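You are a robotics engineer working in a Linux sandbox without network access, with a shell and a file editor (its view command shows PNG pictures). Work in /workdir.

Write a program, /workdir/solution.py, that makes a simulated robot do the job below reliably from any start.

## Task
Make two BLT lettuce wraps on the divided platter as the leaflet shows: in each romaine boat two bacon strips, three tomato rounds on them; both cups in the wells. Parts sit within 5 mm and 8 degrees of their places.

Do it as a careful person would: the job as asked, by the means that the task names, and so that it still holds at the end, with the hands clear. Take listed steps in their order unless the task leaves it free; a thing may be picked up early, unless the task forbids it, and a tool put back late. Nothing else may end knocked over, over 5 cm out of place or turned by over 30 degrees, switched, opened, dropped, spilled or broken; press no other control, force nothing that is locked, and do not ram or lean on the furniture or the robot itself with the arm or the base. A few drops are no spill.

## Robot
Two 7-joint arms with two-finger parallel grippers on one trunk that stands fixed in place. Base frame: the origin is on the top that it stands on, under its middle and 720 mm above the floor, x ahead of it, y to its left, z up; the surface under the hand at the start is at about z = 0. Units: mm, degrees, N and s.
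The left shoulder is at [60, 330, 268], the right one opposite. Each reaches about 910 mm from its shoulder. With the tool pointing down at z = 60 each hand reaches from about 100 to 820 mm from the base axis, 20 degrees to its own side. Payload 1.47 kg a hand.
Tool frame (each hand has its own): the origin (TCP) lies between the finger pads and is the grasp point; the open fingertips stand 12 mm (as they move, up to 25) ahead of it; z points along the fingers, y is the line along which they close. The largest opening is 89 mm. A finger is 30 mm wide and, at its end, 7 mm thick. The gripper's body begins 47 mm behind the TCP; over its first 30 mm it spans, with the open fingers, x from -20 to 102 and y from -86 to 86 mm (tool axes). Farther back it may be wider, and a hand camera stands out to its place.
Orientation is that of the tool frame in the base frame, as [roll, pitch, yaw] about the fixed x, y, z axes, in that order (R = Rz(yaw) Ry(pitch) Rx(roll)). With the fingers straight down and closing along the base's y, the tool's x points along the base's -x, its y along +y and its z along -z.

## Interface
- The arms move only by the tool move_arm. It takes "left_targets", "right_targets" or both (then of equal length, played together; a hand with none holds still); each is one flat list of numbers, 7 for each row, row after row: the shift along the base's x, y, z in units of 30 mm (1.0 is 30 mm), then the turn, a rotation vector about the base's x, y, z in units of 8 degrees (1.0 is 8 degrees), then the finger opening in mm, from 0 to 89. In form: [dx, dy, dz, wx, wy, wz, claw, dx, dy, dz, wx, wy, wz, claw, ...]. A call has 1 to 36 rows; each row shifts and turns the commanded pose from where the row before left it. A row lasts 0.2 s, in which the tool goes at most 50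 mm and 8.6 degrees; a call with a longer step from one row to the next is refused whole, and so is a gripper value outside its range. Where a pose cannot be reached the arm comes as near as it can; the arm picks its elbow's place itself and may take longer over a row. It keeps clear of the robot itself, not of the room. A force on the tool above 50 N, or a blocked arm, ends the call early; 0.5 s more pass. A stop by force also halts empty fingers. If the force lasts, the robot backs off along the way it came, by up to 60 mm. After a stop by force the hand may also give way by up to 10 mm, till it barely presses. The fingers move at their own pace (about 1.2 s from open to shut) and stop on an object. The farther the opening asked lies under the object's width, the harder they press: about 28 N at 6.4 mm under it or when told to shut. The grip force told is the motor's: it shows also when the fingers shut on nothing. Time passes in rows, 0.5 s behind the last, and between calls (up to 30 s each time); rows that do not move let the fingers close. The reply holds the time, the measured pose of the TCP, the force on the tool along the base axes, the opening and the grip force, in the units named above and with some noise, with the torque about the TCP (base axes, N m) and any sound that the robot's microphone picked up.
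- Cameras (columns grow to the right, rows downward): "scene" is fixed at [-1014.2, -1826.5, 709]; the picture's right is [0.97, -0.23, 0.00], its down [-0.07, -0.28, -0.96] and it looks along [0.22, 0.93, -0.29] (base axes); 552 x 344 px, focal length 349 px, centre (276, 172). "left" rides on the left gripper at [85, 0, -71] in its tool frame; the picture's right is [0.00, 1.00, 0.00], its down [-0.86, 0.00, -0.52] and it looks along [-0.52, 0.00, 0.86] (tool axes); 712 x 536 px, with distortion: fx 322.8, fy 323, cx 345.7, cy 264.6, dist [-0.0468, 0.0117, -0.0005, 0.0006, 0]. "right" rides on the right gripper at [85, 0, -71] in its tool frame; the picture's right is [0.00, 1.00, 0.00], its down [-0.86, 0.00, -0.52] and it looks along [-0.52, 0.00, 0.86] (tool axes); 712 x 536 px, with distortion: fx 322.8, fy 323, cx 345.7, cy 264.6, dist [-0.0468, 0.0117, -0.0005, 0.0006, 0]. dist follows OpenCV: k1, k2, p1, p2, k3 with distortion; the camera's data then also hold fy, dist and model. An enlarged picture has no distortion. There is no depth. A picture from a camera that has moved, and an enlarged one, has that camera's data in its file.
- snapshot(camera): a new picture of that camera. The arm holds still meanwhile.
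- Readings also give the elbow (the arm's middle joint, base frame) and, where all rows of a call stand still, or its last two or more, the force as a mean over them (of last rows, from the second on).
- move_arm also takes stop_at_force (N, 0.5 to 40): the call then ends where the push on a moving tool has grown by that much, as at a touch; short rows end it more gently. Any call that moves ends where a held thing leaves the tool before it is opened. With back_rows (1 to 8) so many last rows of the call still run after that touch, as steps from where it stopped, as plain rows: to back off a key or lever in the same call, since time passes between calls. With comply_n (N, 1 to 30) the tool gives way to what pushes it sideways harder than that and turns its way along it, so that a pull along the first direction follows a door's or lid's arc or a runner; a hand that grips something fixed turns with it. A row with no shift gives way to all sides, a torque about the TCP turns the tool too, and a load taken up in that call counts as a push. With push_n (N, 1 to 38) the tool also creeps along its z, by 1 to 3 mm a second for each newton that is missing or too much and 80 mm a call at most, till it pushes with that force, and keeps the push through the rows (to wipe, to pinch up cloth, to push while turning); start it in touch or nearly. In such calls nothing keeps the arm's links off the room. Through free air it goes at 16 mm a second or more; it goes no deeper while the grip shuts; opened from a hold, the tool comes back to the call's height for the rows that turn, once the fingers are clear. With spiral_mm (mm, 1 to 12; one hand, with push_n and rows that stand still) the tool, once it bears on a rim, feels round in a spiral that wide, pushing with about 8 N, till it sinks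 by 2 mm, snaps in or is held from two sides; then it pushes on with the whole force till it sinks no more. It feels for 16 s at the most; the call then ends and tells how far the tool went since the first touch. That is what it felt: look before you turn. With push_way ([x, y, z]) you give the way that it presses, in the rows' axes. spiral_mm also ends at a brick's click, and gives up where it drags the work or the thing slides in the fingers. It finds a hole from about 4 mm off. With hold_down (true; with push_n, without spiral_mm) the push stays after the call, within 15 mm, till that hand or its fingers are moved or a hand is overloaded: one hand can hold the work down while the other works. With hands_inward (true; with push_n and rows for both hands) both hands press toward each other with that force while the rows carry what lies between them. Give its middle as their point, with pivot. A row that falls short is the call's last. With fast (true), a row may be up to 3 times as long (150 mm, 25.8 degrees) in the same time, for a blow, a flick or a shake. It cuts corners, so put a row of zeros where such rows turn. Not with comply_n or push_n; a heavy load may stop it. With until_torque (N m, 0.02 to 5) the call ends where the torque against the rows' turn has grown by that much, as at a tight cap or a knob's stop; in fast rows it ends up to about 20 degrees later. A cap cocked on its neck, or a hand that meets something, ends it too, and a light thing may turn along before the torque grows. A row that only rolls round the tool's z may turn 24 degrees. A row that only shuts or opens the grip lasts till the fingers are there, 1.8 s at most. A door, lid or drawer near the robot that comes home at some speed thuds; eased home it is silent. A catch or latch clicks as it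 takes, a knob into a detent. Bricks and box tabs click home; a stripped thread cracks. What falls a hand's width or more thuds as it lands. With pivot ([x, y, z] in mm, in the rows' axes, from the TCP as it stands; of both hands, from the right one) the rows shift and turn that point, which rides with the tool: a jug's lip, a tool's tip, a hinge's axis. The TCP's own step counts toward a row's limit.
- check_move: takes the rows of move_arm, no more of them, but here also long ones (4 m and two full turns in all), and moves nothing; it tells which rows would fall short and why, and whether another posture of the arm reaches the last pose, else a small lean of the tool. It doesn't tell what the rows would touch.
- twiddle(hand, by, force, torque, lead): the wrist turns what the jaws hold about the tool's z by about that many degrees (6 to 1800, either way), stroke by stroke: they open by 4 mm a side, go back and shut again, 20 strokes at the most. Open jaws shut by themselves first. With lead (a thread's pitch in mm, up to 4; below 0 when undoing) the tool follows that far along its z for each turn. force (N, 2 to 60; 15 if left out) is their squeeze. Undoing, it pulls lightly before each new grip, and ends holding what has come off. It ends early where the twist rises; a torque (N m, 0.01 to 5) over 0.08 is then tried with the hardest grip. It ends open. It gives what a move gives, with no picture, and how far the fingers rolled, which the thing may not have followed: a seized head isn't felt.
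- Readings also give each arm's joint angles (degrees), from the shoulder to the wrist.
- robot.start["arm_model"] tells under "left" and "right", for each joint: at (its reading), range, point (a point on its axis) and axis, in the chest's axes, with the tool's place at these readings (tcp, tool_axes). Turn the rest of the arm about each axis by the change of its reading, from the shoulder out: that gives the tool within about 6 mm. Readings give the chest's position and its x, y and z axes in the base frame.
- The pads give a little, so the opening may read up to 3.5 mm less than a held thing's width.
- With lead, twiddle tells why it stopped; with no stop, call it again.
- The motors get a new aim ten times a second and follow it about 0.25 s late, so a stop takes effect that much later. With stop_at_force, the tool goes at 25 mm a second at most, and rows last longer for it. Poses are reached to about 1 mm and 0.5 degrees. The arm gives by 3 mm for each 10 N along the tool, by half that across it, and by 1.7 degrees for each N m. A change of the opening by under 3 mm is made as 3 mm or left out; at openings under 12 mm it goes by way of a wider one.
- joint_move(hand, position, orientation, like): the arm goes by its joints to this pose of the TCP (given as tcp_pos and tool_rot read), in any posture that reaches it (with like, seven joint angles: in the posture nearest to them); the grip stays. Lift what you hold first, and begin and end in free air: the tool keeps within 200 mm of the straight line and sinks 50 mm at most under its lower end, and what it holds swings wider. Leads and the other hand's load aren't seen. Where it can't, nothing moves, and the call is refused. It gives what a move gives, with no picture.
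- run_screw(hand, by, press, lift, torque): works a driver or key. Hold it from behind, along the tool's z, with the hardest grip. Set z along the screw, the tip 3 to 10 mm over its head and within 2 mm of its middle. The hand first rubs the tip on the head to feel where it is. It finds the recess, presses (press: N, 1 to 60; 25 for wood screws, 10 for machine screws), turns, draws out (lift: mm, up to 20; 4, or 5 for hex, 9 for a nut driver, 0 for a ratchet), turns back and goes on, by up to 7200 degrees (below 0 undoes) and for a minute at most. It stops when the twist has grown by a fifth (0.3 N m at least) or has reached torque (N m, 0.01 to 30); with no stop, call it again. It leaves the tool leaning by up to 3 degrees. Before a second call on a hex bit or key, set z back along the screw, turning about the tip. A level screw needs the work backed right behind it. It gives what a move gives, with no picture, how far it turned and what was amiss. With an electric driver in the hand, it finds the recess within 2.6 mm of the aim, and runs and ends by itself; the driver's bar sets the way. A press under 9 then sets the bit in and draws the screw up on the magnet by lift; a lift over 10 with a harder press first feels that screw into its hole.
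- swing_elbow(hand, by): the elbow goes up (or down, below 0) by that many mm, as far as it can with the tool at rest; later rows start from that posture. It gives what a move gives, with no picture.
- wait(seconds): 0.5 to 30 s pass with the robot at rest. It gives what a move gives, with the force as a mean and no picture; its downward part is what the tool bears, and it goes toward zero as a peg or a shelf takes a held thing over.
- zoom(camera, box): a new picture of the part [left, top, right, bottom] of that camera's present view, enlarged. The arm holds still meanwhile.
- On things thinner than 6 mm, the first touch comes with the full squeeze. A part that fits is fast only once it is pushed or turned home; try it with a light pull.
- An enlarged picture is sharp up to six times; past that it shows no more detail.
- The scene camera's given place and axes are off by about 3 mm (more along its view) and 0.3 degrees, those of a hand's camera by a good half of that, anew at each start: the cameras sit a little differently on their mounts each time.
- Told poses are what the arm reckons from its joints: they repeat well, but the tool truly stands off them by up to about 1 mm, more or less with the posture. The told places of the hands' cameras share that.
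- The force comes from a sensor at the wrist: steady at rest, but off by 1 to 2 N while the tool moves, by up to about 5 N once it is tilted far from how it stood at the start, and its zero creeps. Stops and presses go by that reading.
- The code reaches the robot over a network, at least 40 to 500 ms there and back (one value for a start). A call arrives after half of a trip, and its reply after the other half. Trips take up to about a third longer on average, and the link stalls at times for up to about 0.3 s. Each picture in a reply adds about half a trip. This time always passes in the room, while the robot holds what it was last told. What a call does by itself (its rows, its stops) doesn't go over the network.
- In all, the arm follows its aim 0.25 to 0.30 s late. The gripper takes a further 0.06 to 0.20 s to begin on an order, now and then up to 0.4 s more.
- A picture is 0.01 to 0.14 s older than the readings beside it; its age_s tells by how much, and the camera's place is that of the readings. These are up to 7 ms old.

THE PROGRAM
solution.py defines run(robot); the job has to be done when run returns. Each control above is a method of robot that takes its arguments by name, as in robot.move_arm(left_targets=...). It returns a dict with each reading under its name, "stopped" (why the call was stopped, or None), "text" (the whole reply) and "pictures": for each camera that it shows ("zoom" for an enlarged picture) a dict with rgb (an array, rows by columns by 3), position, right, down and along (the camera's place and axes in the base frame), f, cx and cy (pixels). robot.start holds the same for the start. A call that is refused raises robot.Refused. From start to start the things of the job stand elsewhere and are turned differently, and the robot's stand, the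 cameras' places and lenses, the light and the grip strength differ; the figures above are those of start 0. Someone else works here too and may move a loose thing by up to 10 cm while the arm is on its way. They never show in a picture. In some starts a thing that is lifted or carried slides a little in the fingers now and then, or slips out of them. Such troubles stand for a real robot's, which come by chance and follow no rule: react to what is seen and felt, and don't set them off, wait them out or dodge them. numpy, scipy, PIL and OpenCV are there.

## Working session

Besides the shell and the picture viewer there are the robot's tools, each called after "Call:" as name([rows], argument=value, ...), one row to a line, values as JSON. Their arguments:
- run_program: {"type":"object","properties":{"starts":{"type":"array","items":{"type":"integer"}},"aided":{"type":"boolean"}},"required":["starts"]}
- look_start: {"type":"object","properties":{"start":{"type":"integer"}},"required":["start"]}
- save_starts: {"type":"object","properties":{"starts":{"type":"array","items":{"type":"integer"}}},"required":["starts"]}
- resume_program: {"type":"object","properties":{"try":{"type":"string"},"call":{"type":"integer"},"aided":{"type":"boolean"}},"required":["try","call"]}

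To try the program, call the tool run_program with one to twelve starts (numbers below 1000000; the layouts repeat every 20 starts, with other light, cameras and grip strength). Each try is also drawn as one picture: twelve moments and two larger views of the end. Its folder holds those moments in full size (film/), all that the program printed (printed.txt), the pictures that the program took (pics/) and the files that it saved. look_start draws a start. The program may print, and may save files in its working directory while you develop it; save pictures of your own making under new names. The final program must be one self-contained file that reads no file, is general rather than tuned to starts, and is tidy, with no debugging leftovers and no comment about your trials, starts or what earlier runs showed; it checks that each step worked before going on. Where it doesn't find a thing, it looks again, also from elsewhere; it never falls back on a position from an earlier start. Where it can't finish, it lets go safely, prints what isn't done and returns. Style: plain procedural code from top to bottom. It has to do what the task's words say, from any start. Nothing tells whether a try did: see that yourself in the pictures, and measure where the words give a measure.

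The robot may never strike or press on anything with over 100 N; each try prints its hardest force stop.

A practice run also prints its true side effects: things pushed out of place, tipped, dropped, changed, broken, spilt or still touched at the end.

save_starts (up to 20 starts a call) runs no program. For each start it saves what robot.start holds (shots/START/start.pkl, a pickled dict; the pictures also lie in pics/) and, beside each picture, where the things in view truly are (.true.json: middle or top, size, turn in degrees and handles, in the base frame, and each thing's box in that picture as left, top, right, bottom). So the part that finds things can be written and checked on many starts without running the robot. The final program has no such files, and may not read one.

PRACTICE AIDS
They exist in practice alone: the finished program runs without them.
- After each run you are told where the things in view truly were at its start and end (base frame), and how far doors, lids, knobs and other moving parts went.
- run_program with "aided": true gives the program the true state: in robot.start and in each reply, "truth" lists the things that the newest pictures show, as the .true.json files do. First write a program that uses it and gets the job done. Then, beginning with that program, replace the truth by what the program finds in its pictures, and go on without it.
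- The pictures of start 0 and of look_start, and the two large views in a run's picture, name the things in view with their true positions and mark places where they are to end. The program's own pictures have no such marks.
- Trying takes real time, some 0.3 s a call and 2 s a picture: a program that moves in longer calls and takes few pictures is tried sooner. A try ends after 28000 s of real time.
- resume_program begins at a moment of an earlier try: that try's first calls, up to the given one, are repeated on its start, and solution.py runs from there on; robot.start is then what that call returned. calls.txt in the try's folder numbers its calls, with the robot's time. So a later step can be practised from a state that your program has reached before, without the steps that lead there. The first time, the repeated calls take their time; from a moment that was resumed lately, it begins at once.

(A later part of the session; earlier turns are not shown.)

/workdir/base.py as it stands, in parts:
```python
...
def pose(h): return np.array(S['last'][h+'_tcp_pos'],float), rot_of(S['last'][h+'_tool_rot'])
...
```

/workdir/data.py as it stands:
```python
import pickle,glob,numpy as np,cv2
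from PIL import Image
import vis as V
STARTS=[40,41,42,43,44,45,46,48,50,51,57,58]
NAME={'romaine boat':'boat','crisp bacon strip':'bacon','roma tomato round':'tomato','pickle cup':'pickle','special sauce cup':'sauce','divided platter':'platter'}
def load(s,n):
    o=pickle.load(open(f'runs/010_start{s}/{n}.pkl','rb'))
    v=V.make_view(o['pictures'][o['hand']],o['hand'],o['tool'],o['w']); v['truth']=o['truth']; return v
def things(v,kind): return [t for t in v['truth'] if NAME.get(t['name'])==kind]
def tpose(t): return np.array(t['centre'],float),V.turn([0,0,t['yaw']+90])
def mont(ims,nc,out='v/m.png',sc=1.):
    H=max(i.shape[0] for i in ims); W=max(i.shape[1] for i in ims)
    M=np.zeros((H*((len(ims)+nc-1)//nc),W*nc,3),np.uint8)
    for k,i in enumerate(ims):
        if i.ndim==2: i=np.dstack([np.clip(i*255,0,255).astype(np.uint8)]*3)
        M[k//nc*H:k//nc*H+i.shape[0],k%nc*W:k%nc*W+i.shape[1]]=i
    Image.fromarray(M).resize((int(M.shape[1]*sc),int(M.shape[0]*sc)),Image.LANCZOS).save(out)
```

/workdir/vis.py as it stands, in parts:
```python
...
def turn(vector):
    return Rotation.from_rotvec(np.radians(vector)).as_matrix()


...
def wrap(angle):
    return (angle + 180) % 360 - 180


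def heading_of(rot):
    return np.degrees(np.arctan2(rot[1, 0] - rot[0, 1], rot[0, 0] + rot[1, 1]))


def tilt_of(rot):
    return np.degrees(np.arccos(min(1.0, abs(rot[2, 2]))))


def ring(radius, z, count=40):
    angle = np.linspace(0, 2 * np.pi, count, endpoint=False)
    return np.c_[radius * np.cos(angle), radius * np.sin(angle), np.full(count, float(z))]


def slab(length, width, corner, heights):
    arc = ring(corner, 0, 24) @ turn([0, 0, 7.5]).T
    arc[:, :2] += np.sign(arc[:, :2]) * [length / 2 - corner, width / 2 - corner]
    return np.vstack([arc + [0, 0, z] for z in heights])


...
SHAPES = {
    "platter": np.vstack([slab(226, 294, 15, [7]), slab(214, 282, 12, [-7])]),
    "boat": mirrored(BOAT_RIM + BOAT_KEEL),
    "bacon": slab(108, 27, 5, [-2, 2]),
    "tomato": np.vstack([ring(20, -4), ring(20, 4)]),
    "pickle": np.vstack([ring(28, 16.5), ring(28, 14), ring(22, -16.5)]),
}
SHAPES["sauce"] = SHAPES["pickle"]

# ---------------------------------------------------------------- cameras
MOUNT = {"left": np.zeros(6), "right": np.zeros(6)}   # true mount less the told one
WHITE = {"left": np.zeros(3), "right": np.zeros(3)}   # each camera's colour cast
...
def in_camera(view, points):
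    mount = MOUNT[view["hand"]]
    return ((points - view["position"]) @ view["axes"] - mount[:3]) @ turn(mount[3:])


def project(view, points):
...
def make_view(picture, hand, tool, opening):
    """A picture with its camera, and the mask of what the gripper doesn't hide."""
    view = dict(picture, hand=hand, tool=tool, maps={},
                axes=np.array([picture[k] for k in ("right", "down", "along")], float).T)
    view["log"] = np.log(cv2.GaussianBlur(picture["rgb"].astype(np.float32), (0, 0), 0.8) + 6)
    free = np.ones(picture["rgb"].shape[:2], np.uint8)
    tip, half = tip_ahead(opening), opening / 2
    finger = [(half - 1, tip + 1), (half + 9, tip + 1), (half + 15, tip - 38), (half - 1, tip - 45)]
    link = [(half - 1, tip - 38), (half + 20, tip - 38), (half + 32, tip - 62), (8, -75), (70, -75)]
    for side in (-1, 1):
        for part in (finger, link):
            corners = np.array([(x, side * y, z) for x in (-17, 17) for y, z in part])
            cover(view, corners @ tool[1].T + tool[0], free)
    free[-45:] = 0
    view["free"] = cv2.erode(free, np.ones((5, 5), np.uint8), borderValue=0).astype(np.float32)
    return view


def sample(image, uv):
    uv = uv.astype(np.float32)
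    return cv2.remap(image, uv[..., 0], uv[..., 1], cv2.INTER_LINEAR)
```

View /workdir/v/m.png

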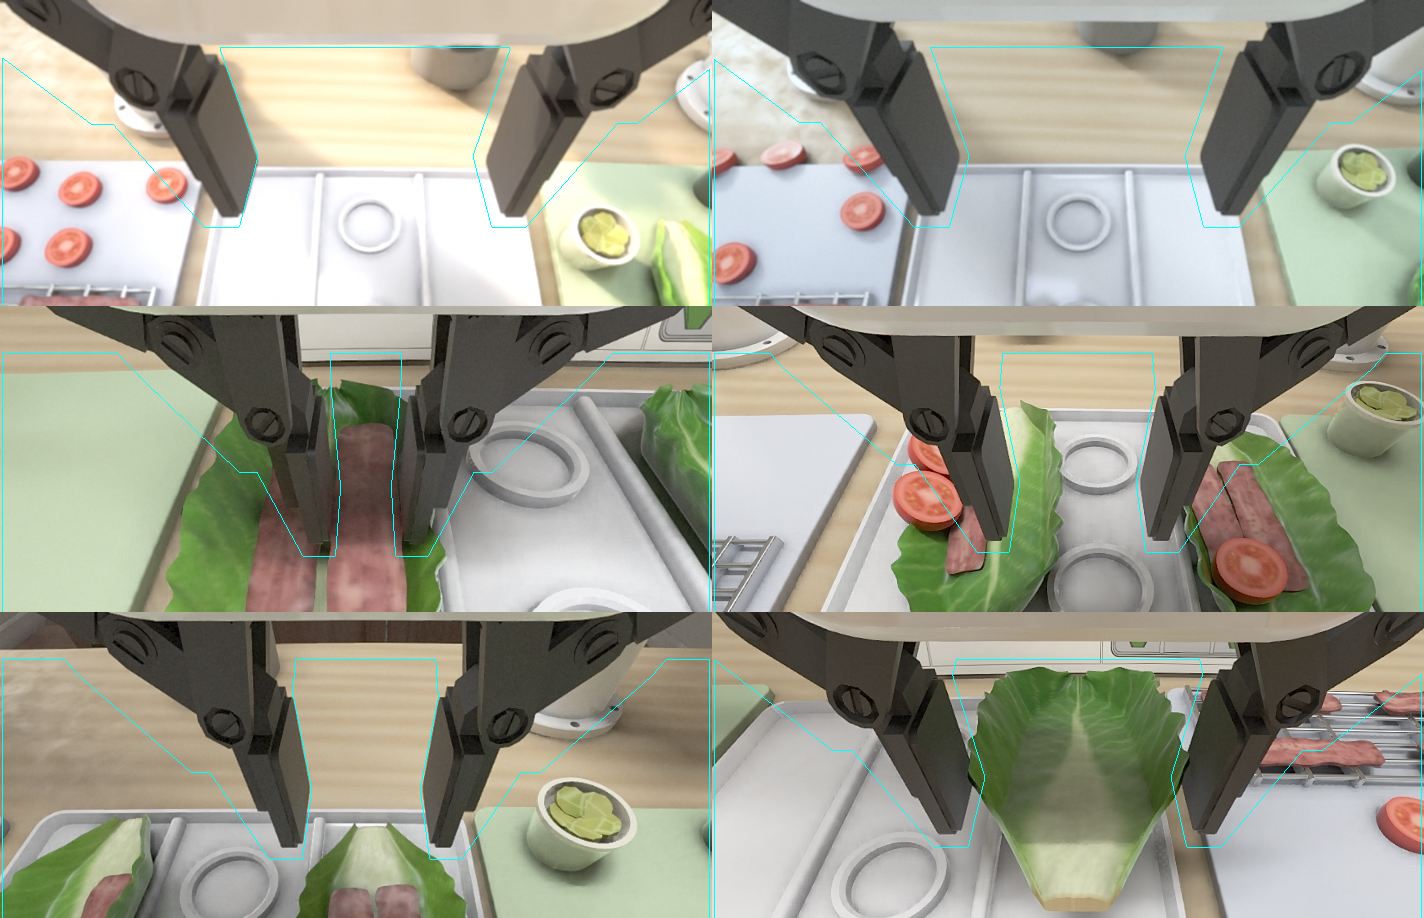

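```bash
cd /workdir && python3 - <<'E'
s=open('vis.py').read()
s=s.replace("(half + 20, tip - 38), (half + 32, tip - 62), (8, -75), (70, -75)]","(half + 14, tip - 41), (half + 27, tip - 56), (8, -75), (66, -75)]").replace("free[-45:]","free[-48:]")
s+='''

# ---------------------------------------------------------------- fitting outlines


def ramp(value, low, high):
    return np.clip((value - low) / (high - low), 0, 1)


def likeness(view, kind):
    """How much each pixel has the colour of that kind of thing, from 0 to 1."""
    if kind not in view["maps"]:
        r, g, b = np.moveaxis(view["log"] - WHITE[view["hand"]].astype(np.float32), 2, 0)
        if kind == "platter":
            image = ramp(b - r, -0.9, 0.3) * 1.5
        view["maps"][kind] = image.astype(np.float32)
    return view["maps"][kind]


def outline(view, kind, pose, count):
    """Points along a part's outline, in its own frame, and the outward directions in the picture."""
    shape = SHAPES[kind]
    q = in_camera(view, shape @ pose[1].T + pose[0])
    flat = (q[:, :2] / np.maximum(q[:, 2:], 5)).astype(np.float32)
    corners = shape[cv2.convexHull(flat, returnPoints=False)[:, 0]]
    corners = np.vstack([corners, corners[:1]])
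    run = np.r_[0, np.cumsum(np.linalg.norm(np.diff(corners[:, :2], axis=0), axis=1) + 1e-3)]
    at = (np.arange(count) + 0.5) * run[-1] / count
    before, points, after = [np.column_stack([np.interp((at + d) % run[-1], run, c) for c in corners.T])
                             for d in (-1.5, 0, 1.5)]
    along = project(view, after @ pose[1].T + pose[0]) - project(view, before @ pose[1].T + pose[0])
    outward = along[:, ::-1] * [1, -1] / (np.linalg.norm(along, axis=1, keepdims=True) + 1e-6)
    return points, outward


def find_edges(view, kind, pose, reach):
    """Looks up to `reach` mm to both sides of the outline for the part's true edge."""
    points, outward = outline(view, kind, pose, 120 if kind in ("platter", "boat") else 72)
    world = points @ pose[1].T + pose[0]
    scale = view["f"] / np.maximum(in_camera(view, world)[:, 2], 30)
    uv = project(view, world)
    span = np.maximum(reach * scale, 2.5)
    steps = np.arange(-int(2 * span.max()) - 5, int(2 * span.max()) + 6) / 2
    where = uv[:, None] + outward[:, None] * steps[None, :, None]
    profile, free = sample(likeness(view, kind), where), sample(view["free"], where) > 0.99
    drop = (profile[:, :-6] + profile[:, 1:-5] - profile[:, 5:-1] - profile[:, 6:]) / 2
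    steps = steps[3:-3]
    drop *= free[:, :-6] & free[:, 6:]
    peak = (drop >= np.roll(drop, 1, 1)) & (drop >= np.roll(drop, -1, 1)) & (abs(steps) < span[:, None])
    best = np.argmax(drop * peak * (1 - 0.5 * (steps / span[:, None]) ** 2), axis=1).clip(1, len(steps) - 2)
    rows = np.arange(len(points))
    left, top, right = drop[rows, best - 1], drop[rows, best], drop[rows, best + 1]
    offset = steps[best] + 0.25 * ((left - right) / np.minimum(left - 2 * top + right, -1e-4)).clip(-1, 1)
    seen = free[:, len(steps) // 2] & free[:, len(steps) // 2 + 6]
    weight = ramp(top, 0.05, 0.2) * peak[rows, best] * free[rows, best] * free[rows, best + 6]
    return dict(view=view, points=points[seen], outward=outward[seen], scale=scale[seen],
                uv=(uv + outward * offset[:, None])[seen], weight=weight[seen])


def misses(edges, pose):
    """How far, in mm, the found edges lie outside the outline."""
    uv = project(edges["view"], edges["points"] @ pose[1].T + pose[0])
    return np.sum((edges["uv"] - uv) * edges["outward"], axis=1) / edges["scale"]


def shifted(pose, change):
    return pose[0] + change[:3], turn(change[3:6]) @ pose[1]


def calibrate(hand, views, pose):
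    """Fits the platter and the camera's mount together to views from several sides."""
    doubt = np.array([50, 50, 0.1, 0.05, 0.05, 20, 0.5, 1.2, 1.2, 1.2, 0.15, 0.15, 0.15])
    x = np.zeros(13)
    for reach in (8, 4, 2.5, 2.5):
        edges = [find_edges(view, "platter", shifted(pose, x), reach) for view in views]

        def errors(x):
            MOUNT[hand] = x[7:]
            off = np.concatenate([(misses(e, shifted(pose, x)) - x[6]) * e["weight"] for e in edges]) / (reach / 8)
            return np.r_[np.sign(off) * np.sqrt(np.log1p(off ** 2)) / 2, x / doubt]

        x = least_squares(errors, x, x_scale=doubt, diff_step=None, max_nfev=12).x
        MOUNT[hand] = x[7:]
    return shifted(pose, x), x, edges
'''
open('vis.py','w').write(s)
E
cat >> data.py <<'E'
def overlay(v,kind,pose,reach=3,crop=None,z=1):
    im=cv2.resize(((v['rgb']/255.)**0.7*255).astype(np.uint8),None,fx=z,fy=z,interpolation=cv2.INTER_CUBIC)
    P,_=V.outline(v,kind,pose,150); uv=V.project(v,P@pose[1].T+pose[0])
    f=lambda u:tuple(int(round((a+.5)*z-.5)) for a in u)
    e=V.find_edges(v,kind,pose,reach)
    for u,w in zip(e['uv'],e['weight']):
        if w>0: cv2.circle(im,f(u),2 if w>.5 else 1,(255,0,255),-1)
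    for u in uv: cv2.circle(im,f(u),1,(0,255,255),-1)
    if crop:
        c=f((uv.min(0)+uv.max(0))/2); im=cv2.copyMakeBorder(im,999,999,999,999,0)[999+c[1]-crop:999+c[1]+crop,999+c[0]-crop:999+c[0]+crop]
    return np.ascontiguousarray(im[::-1,::-1])
E
cat > t.py <<'E'
from data import *
import time
np.set_printoptions(precision=2,suppress=True,linewidth=170)
cal={}; ims=[]
for s in STARTS:
  for h in ('left','right'):
    V.MOUNT[h]=np.zeros(6); t0=time.time()
    vs=[load(s,f'pl{a}{h}') for a in (180,90,0)]
    T=tpose(things(vs[0],'platter')[0])
    p,x,E=V.calibrate(h,vs,T)
    m=np.concatenate([V.misses(e,p)[e['weight']>.3] for e in E])-x[6]
    print(s,h[0],x[[0,1,5,6]],x[7:],len(m),'mad %.2f'%np.median(abs(m)),'%.1fs'%(time.time()-t0))
    g=np.array([[a,b,-1] for a in range(-90,91,10) for b in (-120,-100,-80,80,100,120)],float)
    L=np.concatenate([V.sample(v['log'],V.project(v,g@p[1].T+p[0])[None])[0][V.sample(v['free'],V.project(v,g@p[1].T+p[0])[None])[0]>.9] for v in vs])
    L=L[L.max(1)<np.log(250)]; w=np.median(L-L[:,1:2],0)
    cal[s,h]=(x[7:],w)
    if s in(40,46) and h=='right': ims+=[overlay(v,'platter',p) for v in vs]
pickle.dump(cal,open('v/cal.pkl','wb')); mont(ims,3,sc=.75); print(np.array([c[1][[0,2]] for c in cal.values()]).T)
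E
python3 t.py
```

```text
40 l [ 1.    0.01 -0.05  0.3 ] [ 2.15  0.3  -1.87  0.    0.16  0.04] 281 mad 0.15 0.2s
40 r [ 0.77 -0.24 -0.08  0.38] [ 0.8   1.59 -2.21  0.17  0.14 -0.06] 280 mad 0.12 0.2s
41 l [-0.09  0.93  0.16  0.59] [-0.77  1.08 -0.87 -0.07 -0.03  0.01] 276 mad 0.10 0.1s
41 r [-1.14  0.92  0.26  0.97] [-0.88  0.38  1.27  0.07  0.17 -0.19] 275 mad 0.11 0.1s
42 l [-0.44  0.14 -0.    0.94] [ 0.07  0.67  0.61  0.05  0.1  -0.06] 274 mad 0.10 0.1s
42 r [-0.26 -0.51  0.02  0.52] [ 0.71  1.5   0.01 -0.1  -0.01 -0.05] 277 mad 0.07 0.1s
43 l [-0.03  1.31  0.09  0.63] [ 1.15  0.97 -0.42  0.19  0.08  0.05] 278 mad 0.11 0.1s
43 r [-0.56  0.73 -0.09  0.58] [-0.96  0.98 -0.02  0.21 -0.21 -0.07] 276 mad 0.10 0.1s
44 l [ 0.91 -0.89 -0.17  0.98] [1.28 1.31 2.03 0.06 0.04 0.08] 275 mad 0.12 0.1s
44 r [0.67 0.17 0.11 1.29] [ 0.97  1.29  1.82  0.16  0.02 -0.  ] 273 mad 0.14 0.1s
45 l [-0.69  0.11 -0.02  0.72] [-2.01  1.69 -0.6   0.14 -0.18  0.01] 277 mad 0.11 0.1s
45 r [ 0.09 -0.23  0.26  0.67] [-0.5   0.33 -2.16  0.04 -0.12  0.  ] 280 mad 0.15 0.1s
46 l [-0.44  1.13 -0.14  0.92] [2.03 1.6  1.74 0.19 0.1  0.17] 276 mad 0.10 0.1s
46 r [ 0.33  0.3  -0.05  0.64] [-0.17  2.4  -1.69  0.24  0.01  0.  ] 278 mad 0.12 0.1s
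48 l [0.17 0.37 0.13 1.05] [-0.58  1.44  1.15  0.2  -0.01 -0.01] 272 mad 0.12 0.1s
48 r [ 0.37  0.62 -0.08  0.95] [ 1.62  2.06 -0.52  0.26 -0.01  0.04] 279 mad 0.11 0.1s
50 l [-1.66  0.72 -0.1   0.86] [ 0.65  0.23 -0.22  0.19 -0.01 -0.13] 275 mad 0.10 0.1s
50 r [-1.05 -0.33  0.03  0.84] [ 1.3   0.73 -0.89  0.12  0.01  0.01] 280 mad 0.12 0.1s
51 l [ 1.33  0.65 -0.09  1.29] [2.44 0.6  2.26 0.05 0.16 0.11] 277 mad 0.13 0.2s
51 r [-0.83  1.2   0.08  0.84] [-0.48  1.26 -1.48  0.12  0.1  -0.04] 280 mad 0.12 0.1s
57 l [ 0.53 -0.06  0.19  1.04] [-0.72  1.05  1.53  0.14 -0.01  0.01] 272 mad 0.13 0.1s
57 r [ 1.44  0.44 -0.1   0.59] [ 0.86  2.31 -1.33  0.12  0.07 -0.04] 281 mad 0.11 0.1s
58 l [0.83 1.41 0.05 1.1 ] [0.5  0.67 2.08 0.05 0.1  0.02] 272 mad 0.11 0.1s
58 r [-0.1   0.04  0.    0.86] [ 0.54  0.88 -0.04  0.17 -0.02  0.06] 279 mad 0.13 0.2s
[[ 0.03  0.01  0.02 -0.01  0.01  0.    0.07  0.03  0.01 -0.06 -0.04 -0.02  0.05  0.13 -0.04  0.02 -0.01  0.01  0.01  0.02  0.03 -0.01  0.04  0.04]
 [-0.   -0.   -0.02  0.01  0.01  0.01 -0.05 -0.02  0.03  0.06  0.04  0.01 -0.04 -0.09  0.02 -0.03  0.01 -0.    0.   -0.   -0.    0.02 -0.04 -0.02]]
```

View /workdir/v/m.png

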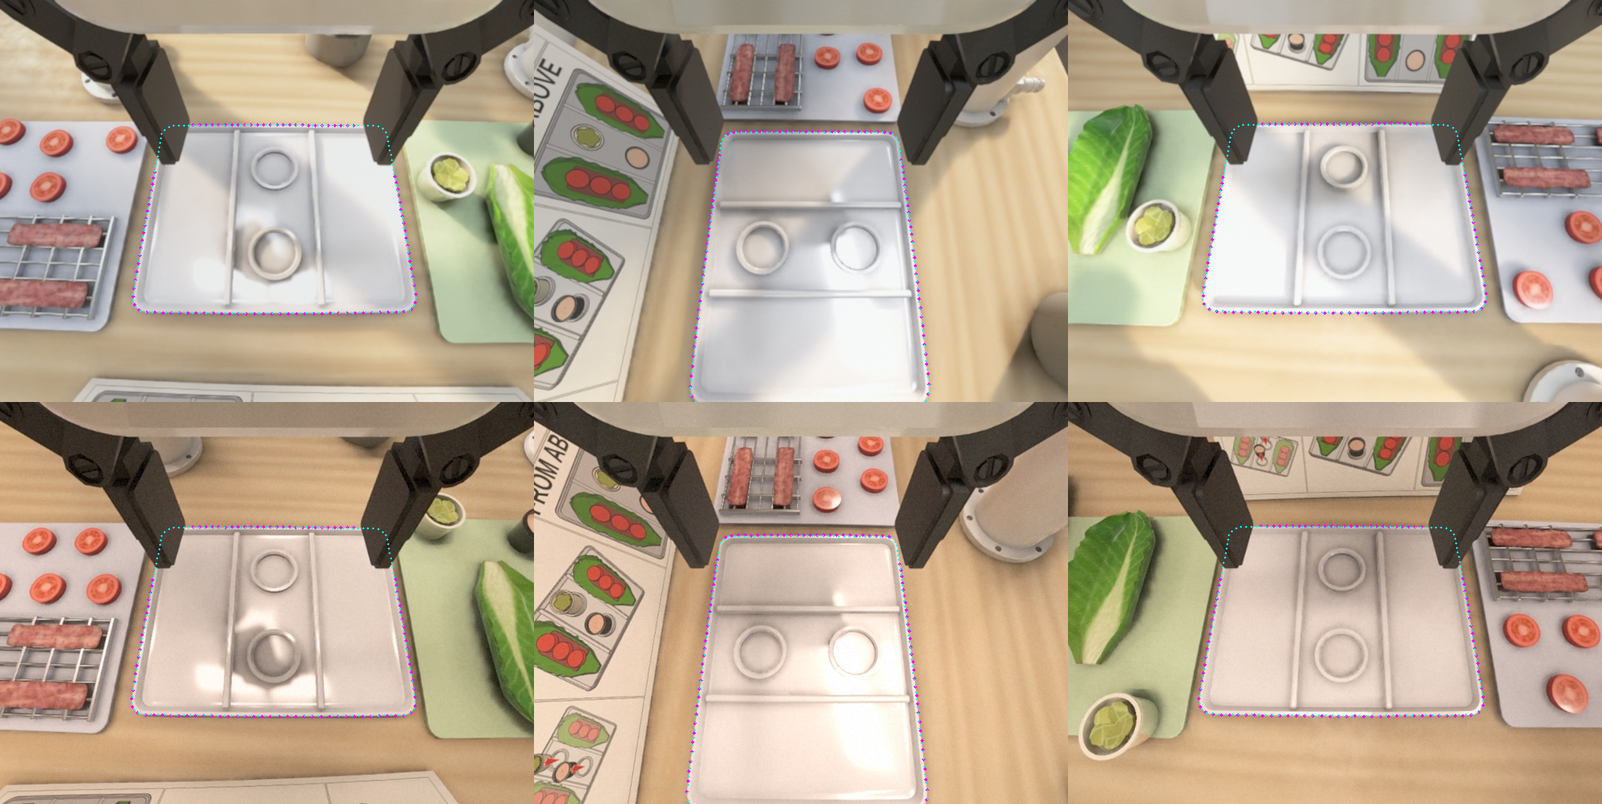

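```bash
cd /workdir && cat > t.py <<'E'
from data import *
np.set_printoptions(precision=2,suppress=True,linewidth=170)
D={(s,h):[load(s,f'pl{a}{h}') for a in (180,90,0)] for s in STARTS for h in ('left','right')}
def lin(v,g=1.):
    c=cv2.GaussianBlur((v['rgb']/255.).astype(np.float32)**g,(0,0),0.8); m=cv2.GaussianBlur(c.mean(2),(0,0),6)+.03
    return (c[...,2]-c[...,0])/m*1.5/g
def logm(v): return V.ramp(v['log'][...,2]-v['log'][...,0],-.9,.3)*1.5
for name,fn in (('log',logm),('lin',lin),('lin2',lambda v:lin(v,2.2))):
  for vs in D.values():
    for v in vs: v['maps']['platter']=fn(v).astype(np.float32)
  for nm,sh in (('base',[V.slab(226,294,15,[7]),V.slab(214,282,12,[-7])]),('z5',[V.slab(226,294,15,[5]),V.slab(214,282,12,[-7])]),('box',[V.slab(226,294,15,[7,-7])]),('lip',[V.slab(226,294,15,[7,3])])):
    V.SHAPES['platter']=np.vstack(sh); X=[];M=[]
    for (s,h),vs in D.items():
        V.MOUNT[h]=np.zeros(6)
        p,x,E=V.calibrate(h,vs,tpose(things(vs[0],'platter')[0])); X.append(x)
        M.append(np.mean(np.minimum(1,abs(np.concatenate([V.misses(e,p)[e['weight']>.3] for e in E])-x[6]))))
    X=np.array(X); print(name,nm,'res %.3f'%np.mean(M),X.mean(0)[[0,1,6,7,8,9,10,11,12]],X.std(0)[[0,1,6,7,8,9,10,11]])
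E
python3 t.py
```

```text
log base res 0.157 [ 0.05  0.37  0.81  0.42  1.14  0.01  0.12  0.03 -0.  ] [0.79 0.59 0.25 1.1  0.6  1.41 0.09 0.1 ]
log z5 res 0.152 [ 0.04  0.37  1.03  0.41  0.5   1.38  0.11  0.03 -0.  ] [0.79 0.59 0.25 1.11 0.61 1.43 0.09 0.1 ]
log box res 0.157 [ 0.05  0.37  0.81  0.42  1.14  0.01  0.12  0.03 -0.  ] [0.79 0.59 0.25 1.1  0.6  1.41 0.09 0.1 ]
log lip res 0.157 [ 0.05  0.37  0.81  0.42  1.14  0.01  0.12  0.03 -0.  ] [0.79 0.59 0.25 1.1  0.6  1.41 0.09 0.1 ]
lin base res 0.206 [ 0.07  0.4   0.56  0.38  0.9  -0.07  0.07  0.03  0.  ] [0.8  0.58 0.27 1.09 0.63 1.39 0.09 0.1 ]
lin z5 res 0.199 [0.07 0.4  0.79 0.37 0.27 1.28 0.07 0.04 0.  ] [0.8  0.58 0.26 1.09 0.61 1.41 0.09 0.1 ]
lin box res 0.206 [ 0.07  0.4   0.56  0.38  0.9  -0.07  0.07  0.03  0.  ] [0.8  0.58 0.27 1.09 0.63 1.39 0.09 0.1 ]
lin lip res 0.206 [ 0.07  0.4   0.56  0.38  0.9  -0.07  0.07  0.03  0.  ] [0.8  0.58 0.27 1.09 0.63 1.39 0.09 0.1 ]
lin2 base res 0.295 [ 0.24  0.73  0.09  0.38  0.63 -0.06 -0.04  0.02  0.02] [1.2  1.16 0.36 1.23 0.85 1.2  0.08 0.11]
lin2 z5 res 0.289 [ 0.09  0.5   0.2   0.39 -0.11  0.77 -0.04  0.03  0.01] [1.02 0.91 0.53 0.99 0.64 1.46 0.08 0.11]
lin2 box res 0.295 [ 0.24  0.73  0.09  0.38  0.63 -0.06 -0.04  0.02  0.02] [1.2  1.16 0.36 1.23 0.85 1.2  0.08 0.11]
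lin2 lip res 0.295 [ 0.24  0.73  0.09  0.38  0.63 -0.06 -0.04  0.02  0.02] [1.2  1.16 0.36 1.23 0.85 1.2  0.08 0.11]
```

```bash
cd /workdir && sed -i 's/(misses(e, shifted(pose, x)) - x\[6\]) \* e\["weight"\]/(misses(e, shifted(pose, x)) - x[6] \/ e["scale"]) * e["weight"]/; s/0.05, 0.05, 20, 0.5, 1.2/0.05, 0.05, 20, 1.0, 1.2/' vis.py && cat > t.py <<'E'
from data import *
np.set_printoptions(precision=2,suppress=True,linewidth=170)
D={(s,h):[load(s,f'pl{a}{h}') for a in (180,90,0)] for s in STARTS for h in ('left','right')}
for off in (0,-.5):
  for vs in D.values():
    for v in vs: v['cx']+=off; v['cy']+=off
  for nm,sh in (('base',[V.slab(226,294,15,[7])]),('z6',[V.slab(226,294,15,[6])]),('c12',[V.slab(226,294,12,[7])]),('c18',[V.slab(226,294,18,[7])]),('big',[V.slab(227,295,15,[7])])):
    V.SHAPES['platter']=np.vstack(sh); X=[];M=[];S={}
    for (s,h),vs in D.items():
        V.MOUNT[h]=np.zeros(6)
        p,x,E=V.calibrate(h,vs,tpose(things(vs[0],'platter')[0])); X.append(x)
        M.append(np.mean(np.minimum(1,abs(np.concatenate([(V.misses(e,p)-x[6]/e['scale'])[e['weight']>.3] for e in E])))))
    X=np.array(X); print(off,nm,'res %.3f'%np.mean(M),X.mean(0)[[0,1,6,7,8,9,10,11,12]],X.std(0)[[0,1,6,7,8,9,10,11]])
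E
python3 t.py
```

```text
0 base res 0.154 [ 0.04  0.37  1.26  0.42  0.83 -0.51  0.03  0.03 -0.  ] [0.79 0.59 0.4  1.11 0.61 1.32 0.08 0.1 ]
0 z6 res 0.152 [ 0.04  0.37  1.41  0.42  0.47  0.14  0.02  0.03 -0.  ] [0.79 0.59 0.39 1.11 0.6  1.33 0.08 0.1 ]
0 c12 res 0.175 [ 0.04  0.37  1.15  0.4   0.85 -0.35  0.04  0.03 -0.  ] [0.79 0.59 0.4  1.11 0.59 1.3  0.08 0.1 ]
0 c18 res 0.162 [ 0.04  0.37  0.99  0.43  0.86  0.13  0.04  0.03 -0.  ] [0.79 0.6  0.4  1.11 0.59 1.27 0.08 0.1 ]
0 big res 0.158 [ 0.04  0.37  0.76  0.42  0.9  -0.66  0.06  0.03 -0.  ] [0.79 0.59 0.41 1.11 0.6  1.29 0.08 0.1 ]
-0.5 base res 0.154 [ 0.04  0.37  1.34  0.14  0.59 -0.6   0.06  0.   -0.  ] [0.79 0.59 0.39 1.11 0.61 1.32 0.08 0.1 ]
-0.5 z6 res 0.152 [ 0.04  0.37  1.48  0.14  0.23  0.05  0.05  0.   -0.  ] [0.79 0.59 0.39 1.12 0.61 1.34 0.08 0.1 ]
-0.5 c12 res 0.177 [ 0.04  0.37  1.23  0.12  0.61 -0.44  0.07  0.    0.  ] [0.79 0.6  0.4  1.12 0.6  1.29 0.08 0.1 ]
-0.5 c18 res 0.166 [ 0.04  0.37  1.07  0.14  0.62  0.04  0.07  0.   -0.  ] [0.79 0.6  0.41 1.11 0.6  1.25 0.08 0.1 ]
-0.5 big res 0.158 [ 0.04  0.37  0.84  0.14  0.66 -0.77  0.09  0.   -0.  ] [0.79 0.59 0.4  1.11 0.61 1.29 0.08 0.1 ]
```

```bash
cd /workdir && python3 - <<'E'
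s=open('vis.py').read()
s=s.replace('np.vstack([slab(226, 294, 15, [7]), slab(214, 282, 12, [-7])])','slab(226, 294, 15, [6])')
s=s.replace('view = dict(picture, hand=hand, tool=tool, maps={},','view = dict(picture, hand=hand, tool=tool, maps={}, cx=picture["cx"] - 0.5, cy=picture["cy"] - 0.5,')
open('vis.py','w').write(s)
E
cat > mkcal.py <<'E'
from data import *
cal={}
for s in STARTS:
  for h in ('left','right'):
    V.MOUNT[h]=np.zeros(6); V.WHITE[h]=np.zeros(3)
    vs=[load(s,f'pl{a}{h}') for a in (180,90,0)]
    T=tpose(things(vs[0],'platter')[0])
    p,x,E=V.calibrate(h,vs,T)
    g=np.array([[a,b,-1] for a in range(-90,91,10) for b in (-120,-100,-80,80,100,120)],float)
    L=np.concatenate([V.sample(v['log'],V.project(v,g@p[1].T+p[0])[None])[0][V.sample(v['free'],V.project(v,g@p[1].T+p[0])[None])[0]>.9] for v in vs])
    L=L[L.max(1)<np.log(250)]; w=np.median(L-L[:,1:2],0)
    cal[s,h]=(x[7:],w,p[0]-T[0])
pickle.dump(cal,open('v/cal.pkl','wb'))
E
python3 mkcal.py; cat >> data.py <<'E'
CAL=pickle.load(open('v/cal.pkl','rb'))
def use(s):
    for h in ('left','right'): V.MOUNT[h]=CAL[s,h][0]; V.WHITE[h]=CAL[s,h][1]
E
cat > t.py <<'E'
from data import *
np.set_printoptions(precision=2,suppress=True,linewidth=170)
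C={}
def add(n,v,P):
    uv=V.project(v,P)[None]; L=(V.sample(v['log'],uv)[0]-V.WHITE[v['hand']])[V.sample(v['free'],uv)[0]>.9]
    C.setdefault(n,[]).append(np.c_[L[:,0]-L[:,1],L[:,1]-L[:,2],L[:,1]-np.median(v['log'][:300,:,1])])
def grid(a,b,z): return np.array([[x,y,z] for x in a for y in b],float)
for s in STARTS:
  use(s)
  for n in 'ovL ovR boat0B boat1B pickleB sauceB tom0B tom1B bacB pl180left pl180right'.split():
    v=load(s,n)
    for t in v['truth']:
        k=NAME.get(t['name']); p,R=tpose(t); W=lambda P:P@R.T+p
        if t['tilt']: continue
        if k=='tomato': add('tomrim',v,W(V.ring(17.5,4))); add('tomin',v,W(np.vstack([V.ring(r,4,12) for r in (4,9,13)])))
        if k=='bacon': add('bacon',v,W(grid(range(-48,49,6),(-9,0,9),2)))
        if k=='boat': add('leaf',v,W(grid(range(-30,61,5),(-36,36),4))); add('leafmid',v,W(grid(range(10,61,5),(-15,15),-10))); add('stem',v,W(grid(range(-90,-60,5),(-5,0,5),-10)))
        if k in('pickle','sauce'): add(k,v,W(np.vstack([V.ring(r,9,12) for r in (4,9,14)]))); add(k+'rim',v,W(V.ring(26.5,16.5)))
        if k=='platter': add('platter',v,W(grid(range(-90,91,20),(-110,-80,80,110),-1))); add('wood',v,W(grid((-150,-130,140),range(-120,121,10),-7)))
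        if 'green prep' in t['name']: add('green',v,W(grid(range(-120,121,10),(-135,135),4)))
        if 'rack board' in t['name']: add('grey',v,W(grid(range(-120,-10,10),(-135,135),0)))
for n,L in C.items():
    L=np.concatenate(L); print('%-10s'%n,*[np.percentile(L[:,i],[2,10,50,90,98]) for i in range(3)])
E
python3 t.py
```

```text
bacon      [0.33 0.38 0.47 0.58 0.63] [0.02 0.04 0.07 0.1  0.12] [-0.81 -0.69 -0.48 -0.26 -0.1 ]
tomrim     [0.15 0.42 0.69 0.8  0.88] [-0.    0.04  0.15  0.19  0.21] [-0.78 -0.59 -0.35 -0.09  0.24]
tomin      [0.16 0.4  0.77 0.91 0.99] [0.04 0.16 0.23 0.35 0.4 ] [-0.91 -0.73 -0.45  0.01  0.3 ]
leaf       [-0.72 -0.65 -0.54 -0.43 -0.35] [0.59 0.81 1.16 1.34 1.43] [-0.79 -0.65 -0.36  0.09  0.32]
leafmid    [-0.59 -0.54 -0.41 -0.26 -0.21] [0.3  0.37 0.68 1.05 1.13] [-0.62 -0.49 -0.08  0.19  0.31]
stem       [-0.07 -0.06 -0.05 -0.03 -0.02] [0.11 0.2  0.27 0.34 0.37] [-0.37 -0.05  0.31  0.58  0.71]
sauce      [0.06 0.15 0.21 0.24 0.26] [0.08 0.11 0.15 0.18 0.2 ] [-0.51 -0.32  0.18  0.42  0.54]
saucerim   [-0.12 -0.06  0.11  0.17  0.2 ] [0.05 0.09 0.18 0.26 0.28] [-1.84 -1.58 -0.9  -0.2   0.09]
pickle     [-0.08 -0.06 -0.03 -0.01  0.01] [0.08 0.26 0.65 0.79 0.86] [-0.63 -0.45  0.05  0.46  0.65]
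picklerim  [-0.05 -0.02  0.01  0.05  0.08] [0.01 0.07 0.12 0.17 0.23] [-0.31 -0.06  0.29  0.59  0.78]
green      [-0.57 -0.45 -0.12 -0.09 -0.03] [0.14 0.2  0.25 0.91 1.19] [-0.71 -0.35  0.22  0.54  0.67]
grey       [-0.04 -0.03 -0.02  0.28  0.8 ] [-0.06 -0.06 -0.05  0.01  0.24] [-0.53 -0.13  0.24  0.45  0.58]
platter    [-0.03 -0.01 -0.    0.01  0.01] [-0.02 -0.01 -0.    0.01  0.03] [-0.03  0.11  0.32  0.55  0.65]
wood       [0.01 0.09 0.13 0.15 0.17] [0.09 0.21 0.26 0.29 0.31] [-0.2  -0.09  0.08  0.33  0.52]
```

```bash
cd /workdir && python3 - <<'E'
s=open('vis.py').read()
s=s.replace('''            image = ramp(b - r, -0.9, 0.3) * 1.5
''','''            image = ramp(b - r, -0.9, 0.3) * 1.5
        elif kind == "boat":
            image = ramp(np.minimum(g - r + (g - b) / 2, 4 * (g - r)), 0.25, 1.1)
        elif kind == "bacon":
            image = ramp(r - g - np.maximum(g - b, 0) / 2, 0.0, 0.45)
        elif kind == "tomato":
            image = ramp(np.minimum(r - b, 1.4 * (r - g)), 0.3, 1.0)
        else:
            image = -(r + g + b) / 4
''')
open('vis.py','w').write(s)
E
cat > t.py <<'E'
from data import *
ims=[]
for k in ('pickle','sauce'):
  for s in STARTS:
    use(s); v=load(s,k+'B'); t=things(v,k)[0]; p,R=tpose(t)
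    c=V.project(v,p[None]+[0,0,6])[0].astype(int)+99; im=cv2.copyMakeBorder(v['rgb'],99,99,99,99,0)[c[1]-75:c[1]+75,c[0]-75:c[0]+75][::-1,::-1]
    ims.append(cv2.resize(im,None,fx=1.7,fy=1.7,interpolation=cv2.INTER_CUBIC))
mont(ims,6)
E
python3 t.py
```

```text
(no output)
```

View /workdir/v/m.png

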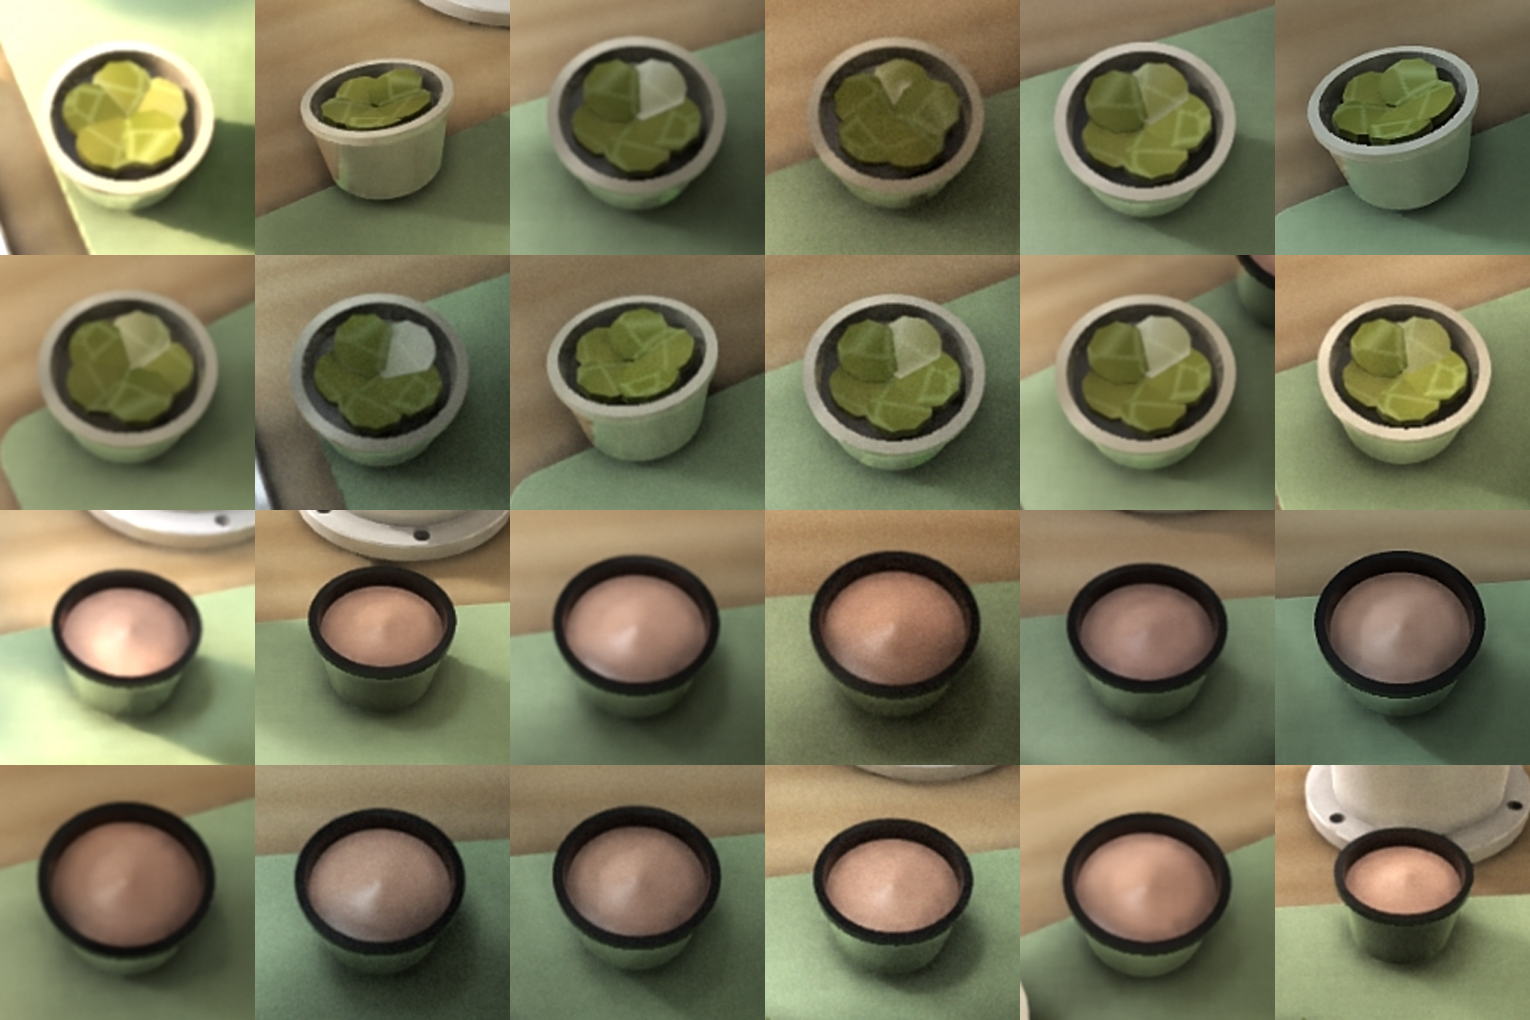

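```bash
cd /workdir && python3 - <<'E'
s=open('vis.py').read()
s=s.replace('''    "pickle": np.vstack([ring(28, 16.5), ring(28, 14), ring(22, -16.5)]),
}
SHAPES["sauce"] = SHAPES["pickle"]
''','''    "pickle": ring(24.5, 16.5),
    "sauce": np.vstack([ring(28, 16.5), ring(28, 14)]),
}
''')
s=s.replace('''        else:
            image = -(r + g + b) / 4
''','''        elif kind == "pickle":
            image = -b / 1.5
        else:
            image = -(r + g + b) / 4
''')
s+='''

def robust(off):
    return np.sign(off) * np.sqrt(np.log1p(off ** 2))


def fit(kind, pose, views, doubt, reaches=(8, 4, 2.5, 2)):
    """Refines a pose by the part's outline. `doubt` is how far each of its six numbers may be off.

    Returns the pose and the share of the outline in sight that met an edge.
    """
    grain = GRAIN[kind]
    doubt = np.r_[doubt, 0.5]
    x = np.zeros(7)
    for reach in reaches:
        edges = [find_edges(view, kind, shifted(pose, x), reach) for view in views]

        def off(x):
            now = shifted(pose, x)
            return np.concatenate([misses(e, now) - (x[6] + BLUR[kind]) / e["scale"] for e in edges])

        weight = np.concatenate([e["weight"] for e in edges])
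        if len(weight) < 12:
            return pose, 0.0
        width = max(grain, reach / 5)
        x = least_squares(lambda x: np.r_[robust(off(x) / width) * weight / 2, x / doubt],
                          x, x_scale=doubt, max_nfev=8).x
    LAST[:] = x
    return shifted(pose, x), float(np.mean((weight > 0.3) & (abs(off(x)) < 2 * grain + 0.3)))

LAST = np.zeros(7)
GRAIN = {"platter": 0.4, "boat": 1.0, "bacon": 0.6, "tomato": 0.35, "pickle": 0.35, "sauce": 0.35}
BLUR = {"platter": 1.4, "boat": 0, "bacon": 0, "tomato": 0, "pickle": 0, "sauce": 0}
'''
open('vis.py','w').write(s)
E
cat > ev.py <<'E'
from data import *
import sys
np.set_printoptions(precision=1,suppress=True,linewidth=170)
rng=np.random.default_rng(0)
def cases(kind):
    for s in STARTS:
        use(s)
        for n in {'tomato':['tom0','tom1'],'bacon':['bac'],'boat':['boat0','boat1']}.get(kind,[kind]):
            A,B=load(s,n+'A'),load(s,n+'B')
            T=sorted(things(B,kind),key=lambda t:np.linalg.norm(B['tool'][0][:2]-t['centre'][:2]))
            if T: yield s,n,[A,B],T[0]
if __name__=='__main__':
  for kind in sys.argv[1:]:
    X=[];ims=[]
    for s,n,vs,t in cases(kind):
        T=tpose(t); d=np.r_[rng.normal(0,2.5,2),rng.normal(0,1),0,0,rng.normal(0,2)]
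        p,q=V.fit(kind,V.shifted(T,d),vs,[15,15,6,12,12,10])
        e=np.r_[p[0]-T[0]-CAL[s,vs[0]['hand']][2],V.tilt_of(p[1])-t['tilt'],V.wrap(V.heading_of(p[1])-V.heading_of(T[1]))*(kind in('boat','bacon')),V.LAST[6],q*10]
        X.append(e); ims.append(overlay(vs[1],kind,p,2,*{'boat':(160,1),'bacon':(160,2)}.get(kind,(120,2))))
        if t['tilt'] or q<.8 or abs(e[:3]).max()>2: print(s,n,t['tilt'],e)
    X=np.array(X); print(kind,'mean',X.mean(0),'sd',X.std(0)); mont(ims[:12 if kind!='boat' else 10],{'boat':5,'bacon':4}.get(kind,6),f'v/{kind}.png')
E
python3 ev.py tomato bacon pickle sauce boat
```

```text
40 tom0 0 [-2.6  1.8 -2.7  2.9 -0.  -0.2  8.7]
40 tom1 0 [-2.1  0.8 -1.5  5.6 -0.  -0.3 10. ]
42 tom0 15 [-1.2 -0.1 -1.   0.6  0.  -0.3  9.9]
44 tom0 14 [-1.7  0.3 -1.6  2.4  0.  -0.4  9.9]
51 tom0 16 [ 0.3 -0.5  1.1  1.1 -0.  -0.2 10. ]
57 tom0 0 [-3.7  0.8 -5.5  3.1  0.  -0.3  8.4]
tomato mean [-0.8  0.2 -0.6  4.1  0.  -0.2  9.6] sd [1.  0.5 1.3 1.5 0.  0.1 0.5]
42 bac 0 [ 0.   2.2 -2.7  5.4 -0.3 -0.5  9.5]
43 bac 0 [ 0.9  1.8 -3.3  6.7  0.2 -0.5  9.5]
bacon mean [ 0.3  1.1 -1.5  3.4  0.  -0.6  9.5] sd [0.6 0.6 1.2 2.  0.2 0.2 0.1]
41 pickle 23 [-0.9 -0.1 -0.1 -0.1 -0.  -0.3  9.9]
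44 pickle 0 [-0.8  0.6 -2.3  0.4  0.  -0.4  9.4]
45 pickle 23 [-0.3  0.2 -0.2 -0.1 -0.  -0.1  9.9]
50 pickle 17 [-0.4  0.4 -0.8  0.7 -0.  -0.2  9.8]
pickle mean [-0.5  0.  -0.7  0.4  0.  -0.3  9.7] sd [0.5 0.5 0.9 0.3 0.  0.1 0.3]
40 sauce 0 [-0.8 -0.7 -2.5  0.4  0.  -0.3 10. ]
sauce mean [-0.3 -0.3 -0.7  0.6  0.  -0.3 10. ] sd [0.5 0.5 0.8 0.3 0.  0.1 0.1]
40 boat0 7 [-0.   2.7 -5.   1.7 -0.3 -0.3  8.5]
40 boat1 0 [-0.7  1.4 -5.6  1.9  0.6 -0.3  8.1]
41 boat0 9 [-2.7 -1.2 -3.7 -1.4  0.2 -0.3  8.3]
41 boat1 0 [-3.1 -0.6 -2.9  1.2  0.  -0.4  8.4]
42 boat0 0 [ 1.1  1.  -4.8  1.3 -0.3 -0.1  7.9]
42 boat1 0 [-0.2  1.5 -4.4  2.3  0.2 -0.3  8.3]
43 boat0 9 [-3.2  1.  -3.5 -0.2  0.4 -0.3  8.5]
43 boat1 0 [-0.1  1.3 -4.3  2.  -0.1 -0.3  8.6]
44 boat0 0 [ 3.1  1.3 -4.3  1.3 -0.  -0.   8. ]
44 boat1 0 [-2.5  1.2 -4.1  0.4  0.  -0.3  8.2]
45 boat0 4 [ 0.2 -3.2 -2.3 -1.3 -0.4 -0.3  8.6]
45 boat1 0 [ 0.   0.7 -3.6  1.8  0.1 -0.3  8.5]
46 boat0 0 [ 2.  -0.2 -4.6  1.6 -0.8 -0.1  8. ]
46 boat1 0 [ 0.1  0.3 -5.7  1.8 -0.1 -0.2  8.4]
48 boat0 10 [-2.4 -0.4 -2.4 -0.3 -0.2 -0.3  8.3]
48 boat1 0 [ 0.8  0.8 -2.9  1.8  0.4 -0.3  8.2]
50 boat0 11 [-1.3 -0.7 -3.6 -0.5  0.2 -0.2  8.5]
50 boat1 0 [ 0.4  0.5 -4.3  2.2  0.  -0.3  8.5]
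51 boat0 11 [ 1.6 -0.6 -3.1 -0.9  0.6 -0.1  8.1]
51 boat1 0 [ 0.3  1.9 -3.4  2.1  0.6 -0.2  8.5]
57 boat0 7 [-1.5 -1.5 -2.2 -0.7  0.1 -0.4  8.1]
57 boat1 0 [ 0.6  1.1 -3.6  2.1  0.1 -0.3  8.5]
58 boat0 0 [ 1.2  0.3 -2.7  0.9 -0.3 -0.2  7.7]
58 boat1 0 [-0.8  0.6 -3.5  2.3  0.5 -0.3  8.5]
boat mean [-0.3  0.4 -3.8  1.   0.1 -0.2  8.3] sd [1.6 1.2 1.  1.2 0.4 0.1 0.2]
```

```bash
cd /workdir && python3 -c "
from data import *
mont([np.array(Image.open(f'v/{k}.png')) for k in ('boat',)],1,'v/m.png')
a=np.array(Image.open('v/tomato.png')); b=np.array(Image.open('v/bacon.png'))[:320]; m=np.zeros((800,1440,3),np.uint8); m[:480]=a; m[480:,:1280]=b; Image.fromarray(m).save('v/m2.png')"
```

```text
(no output)
```

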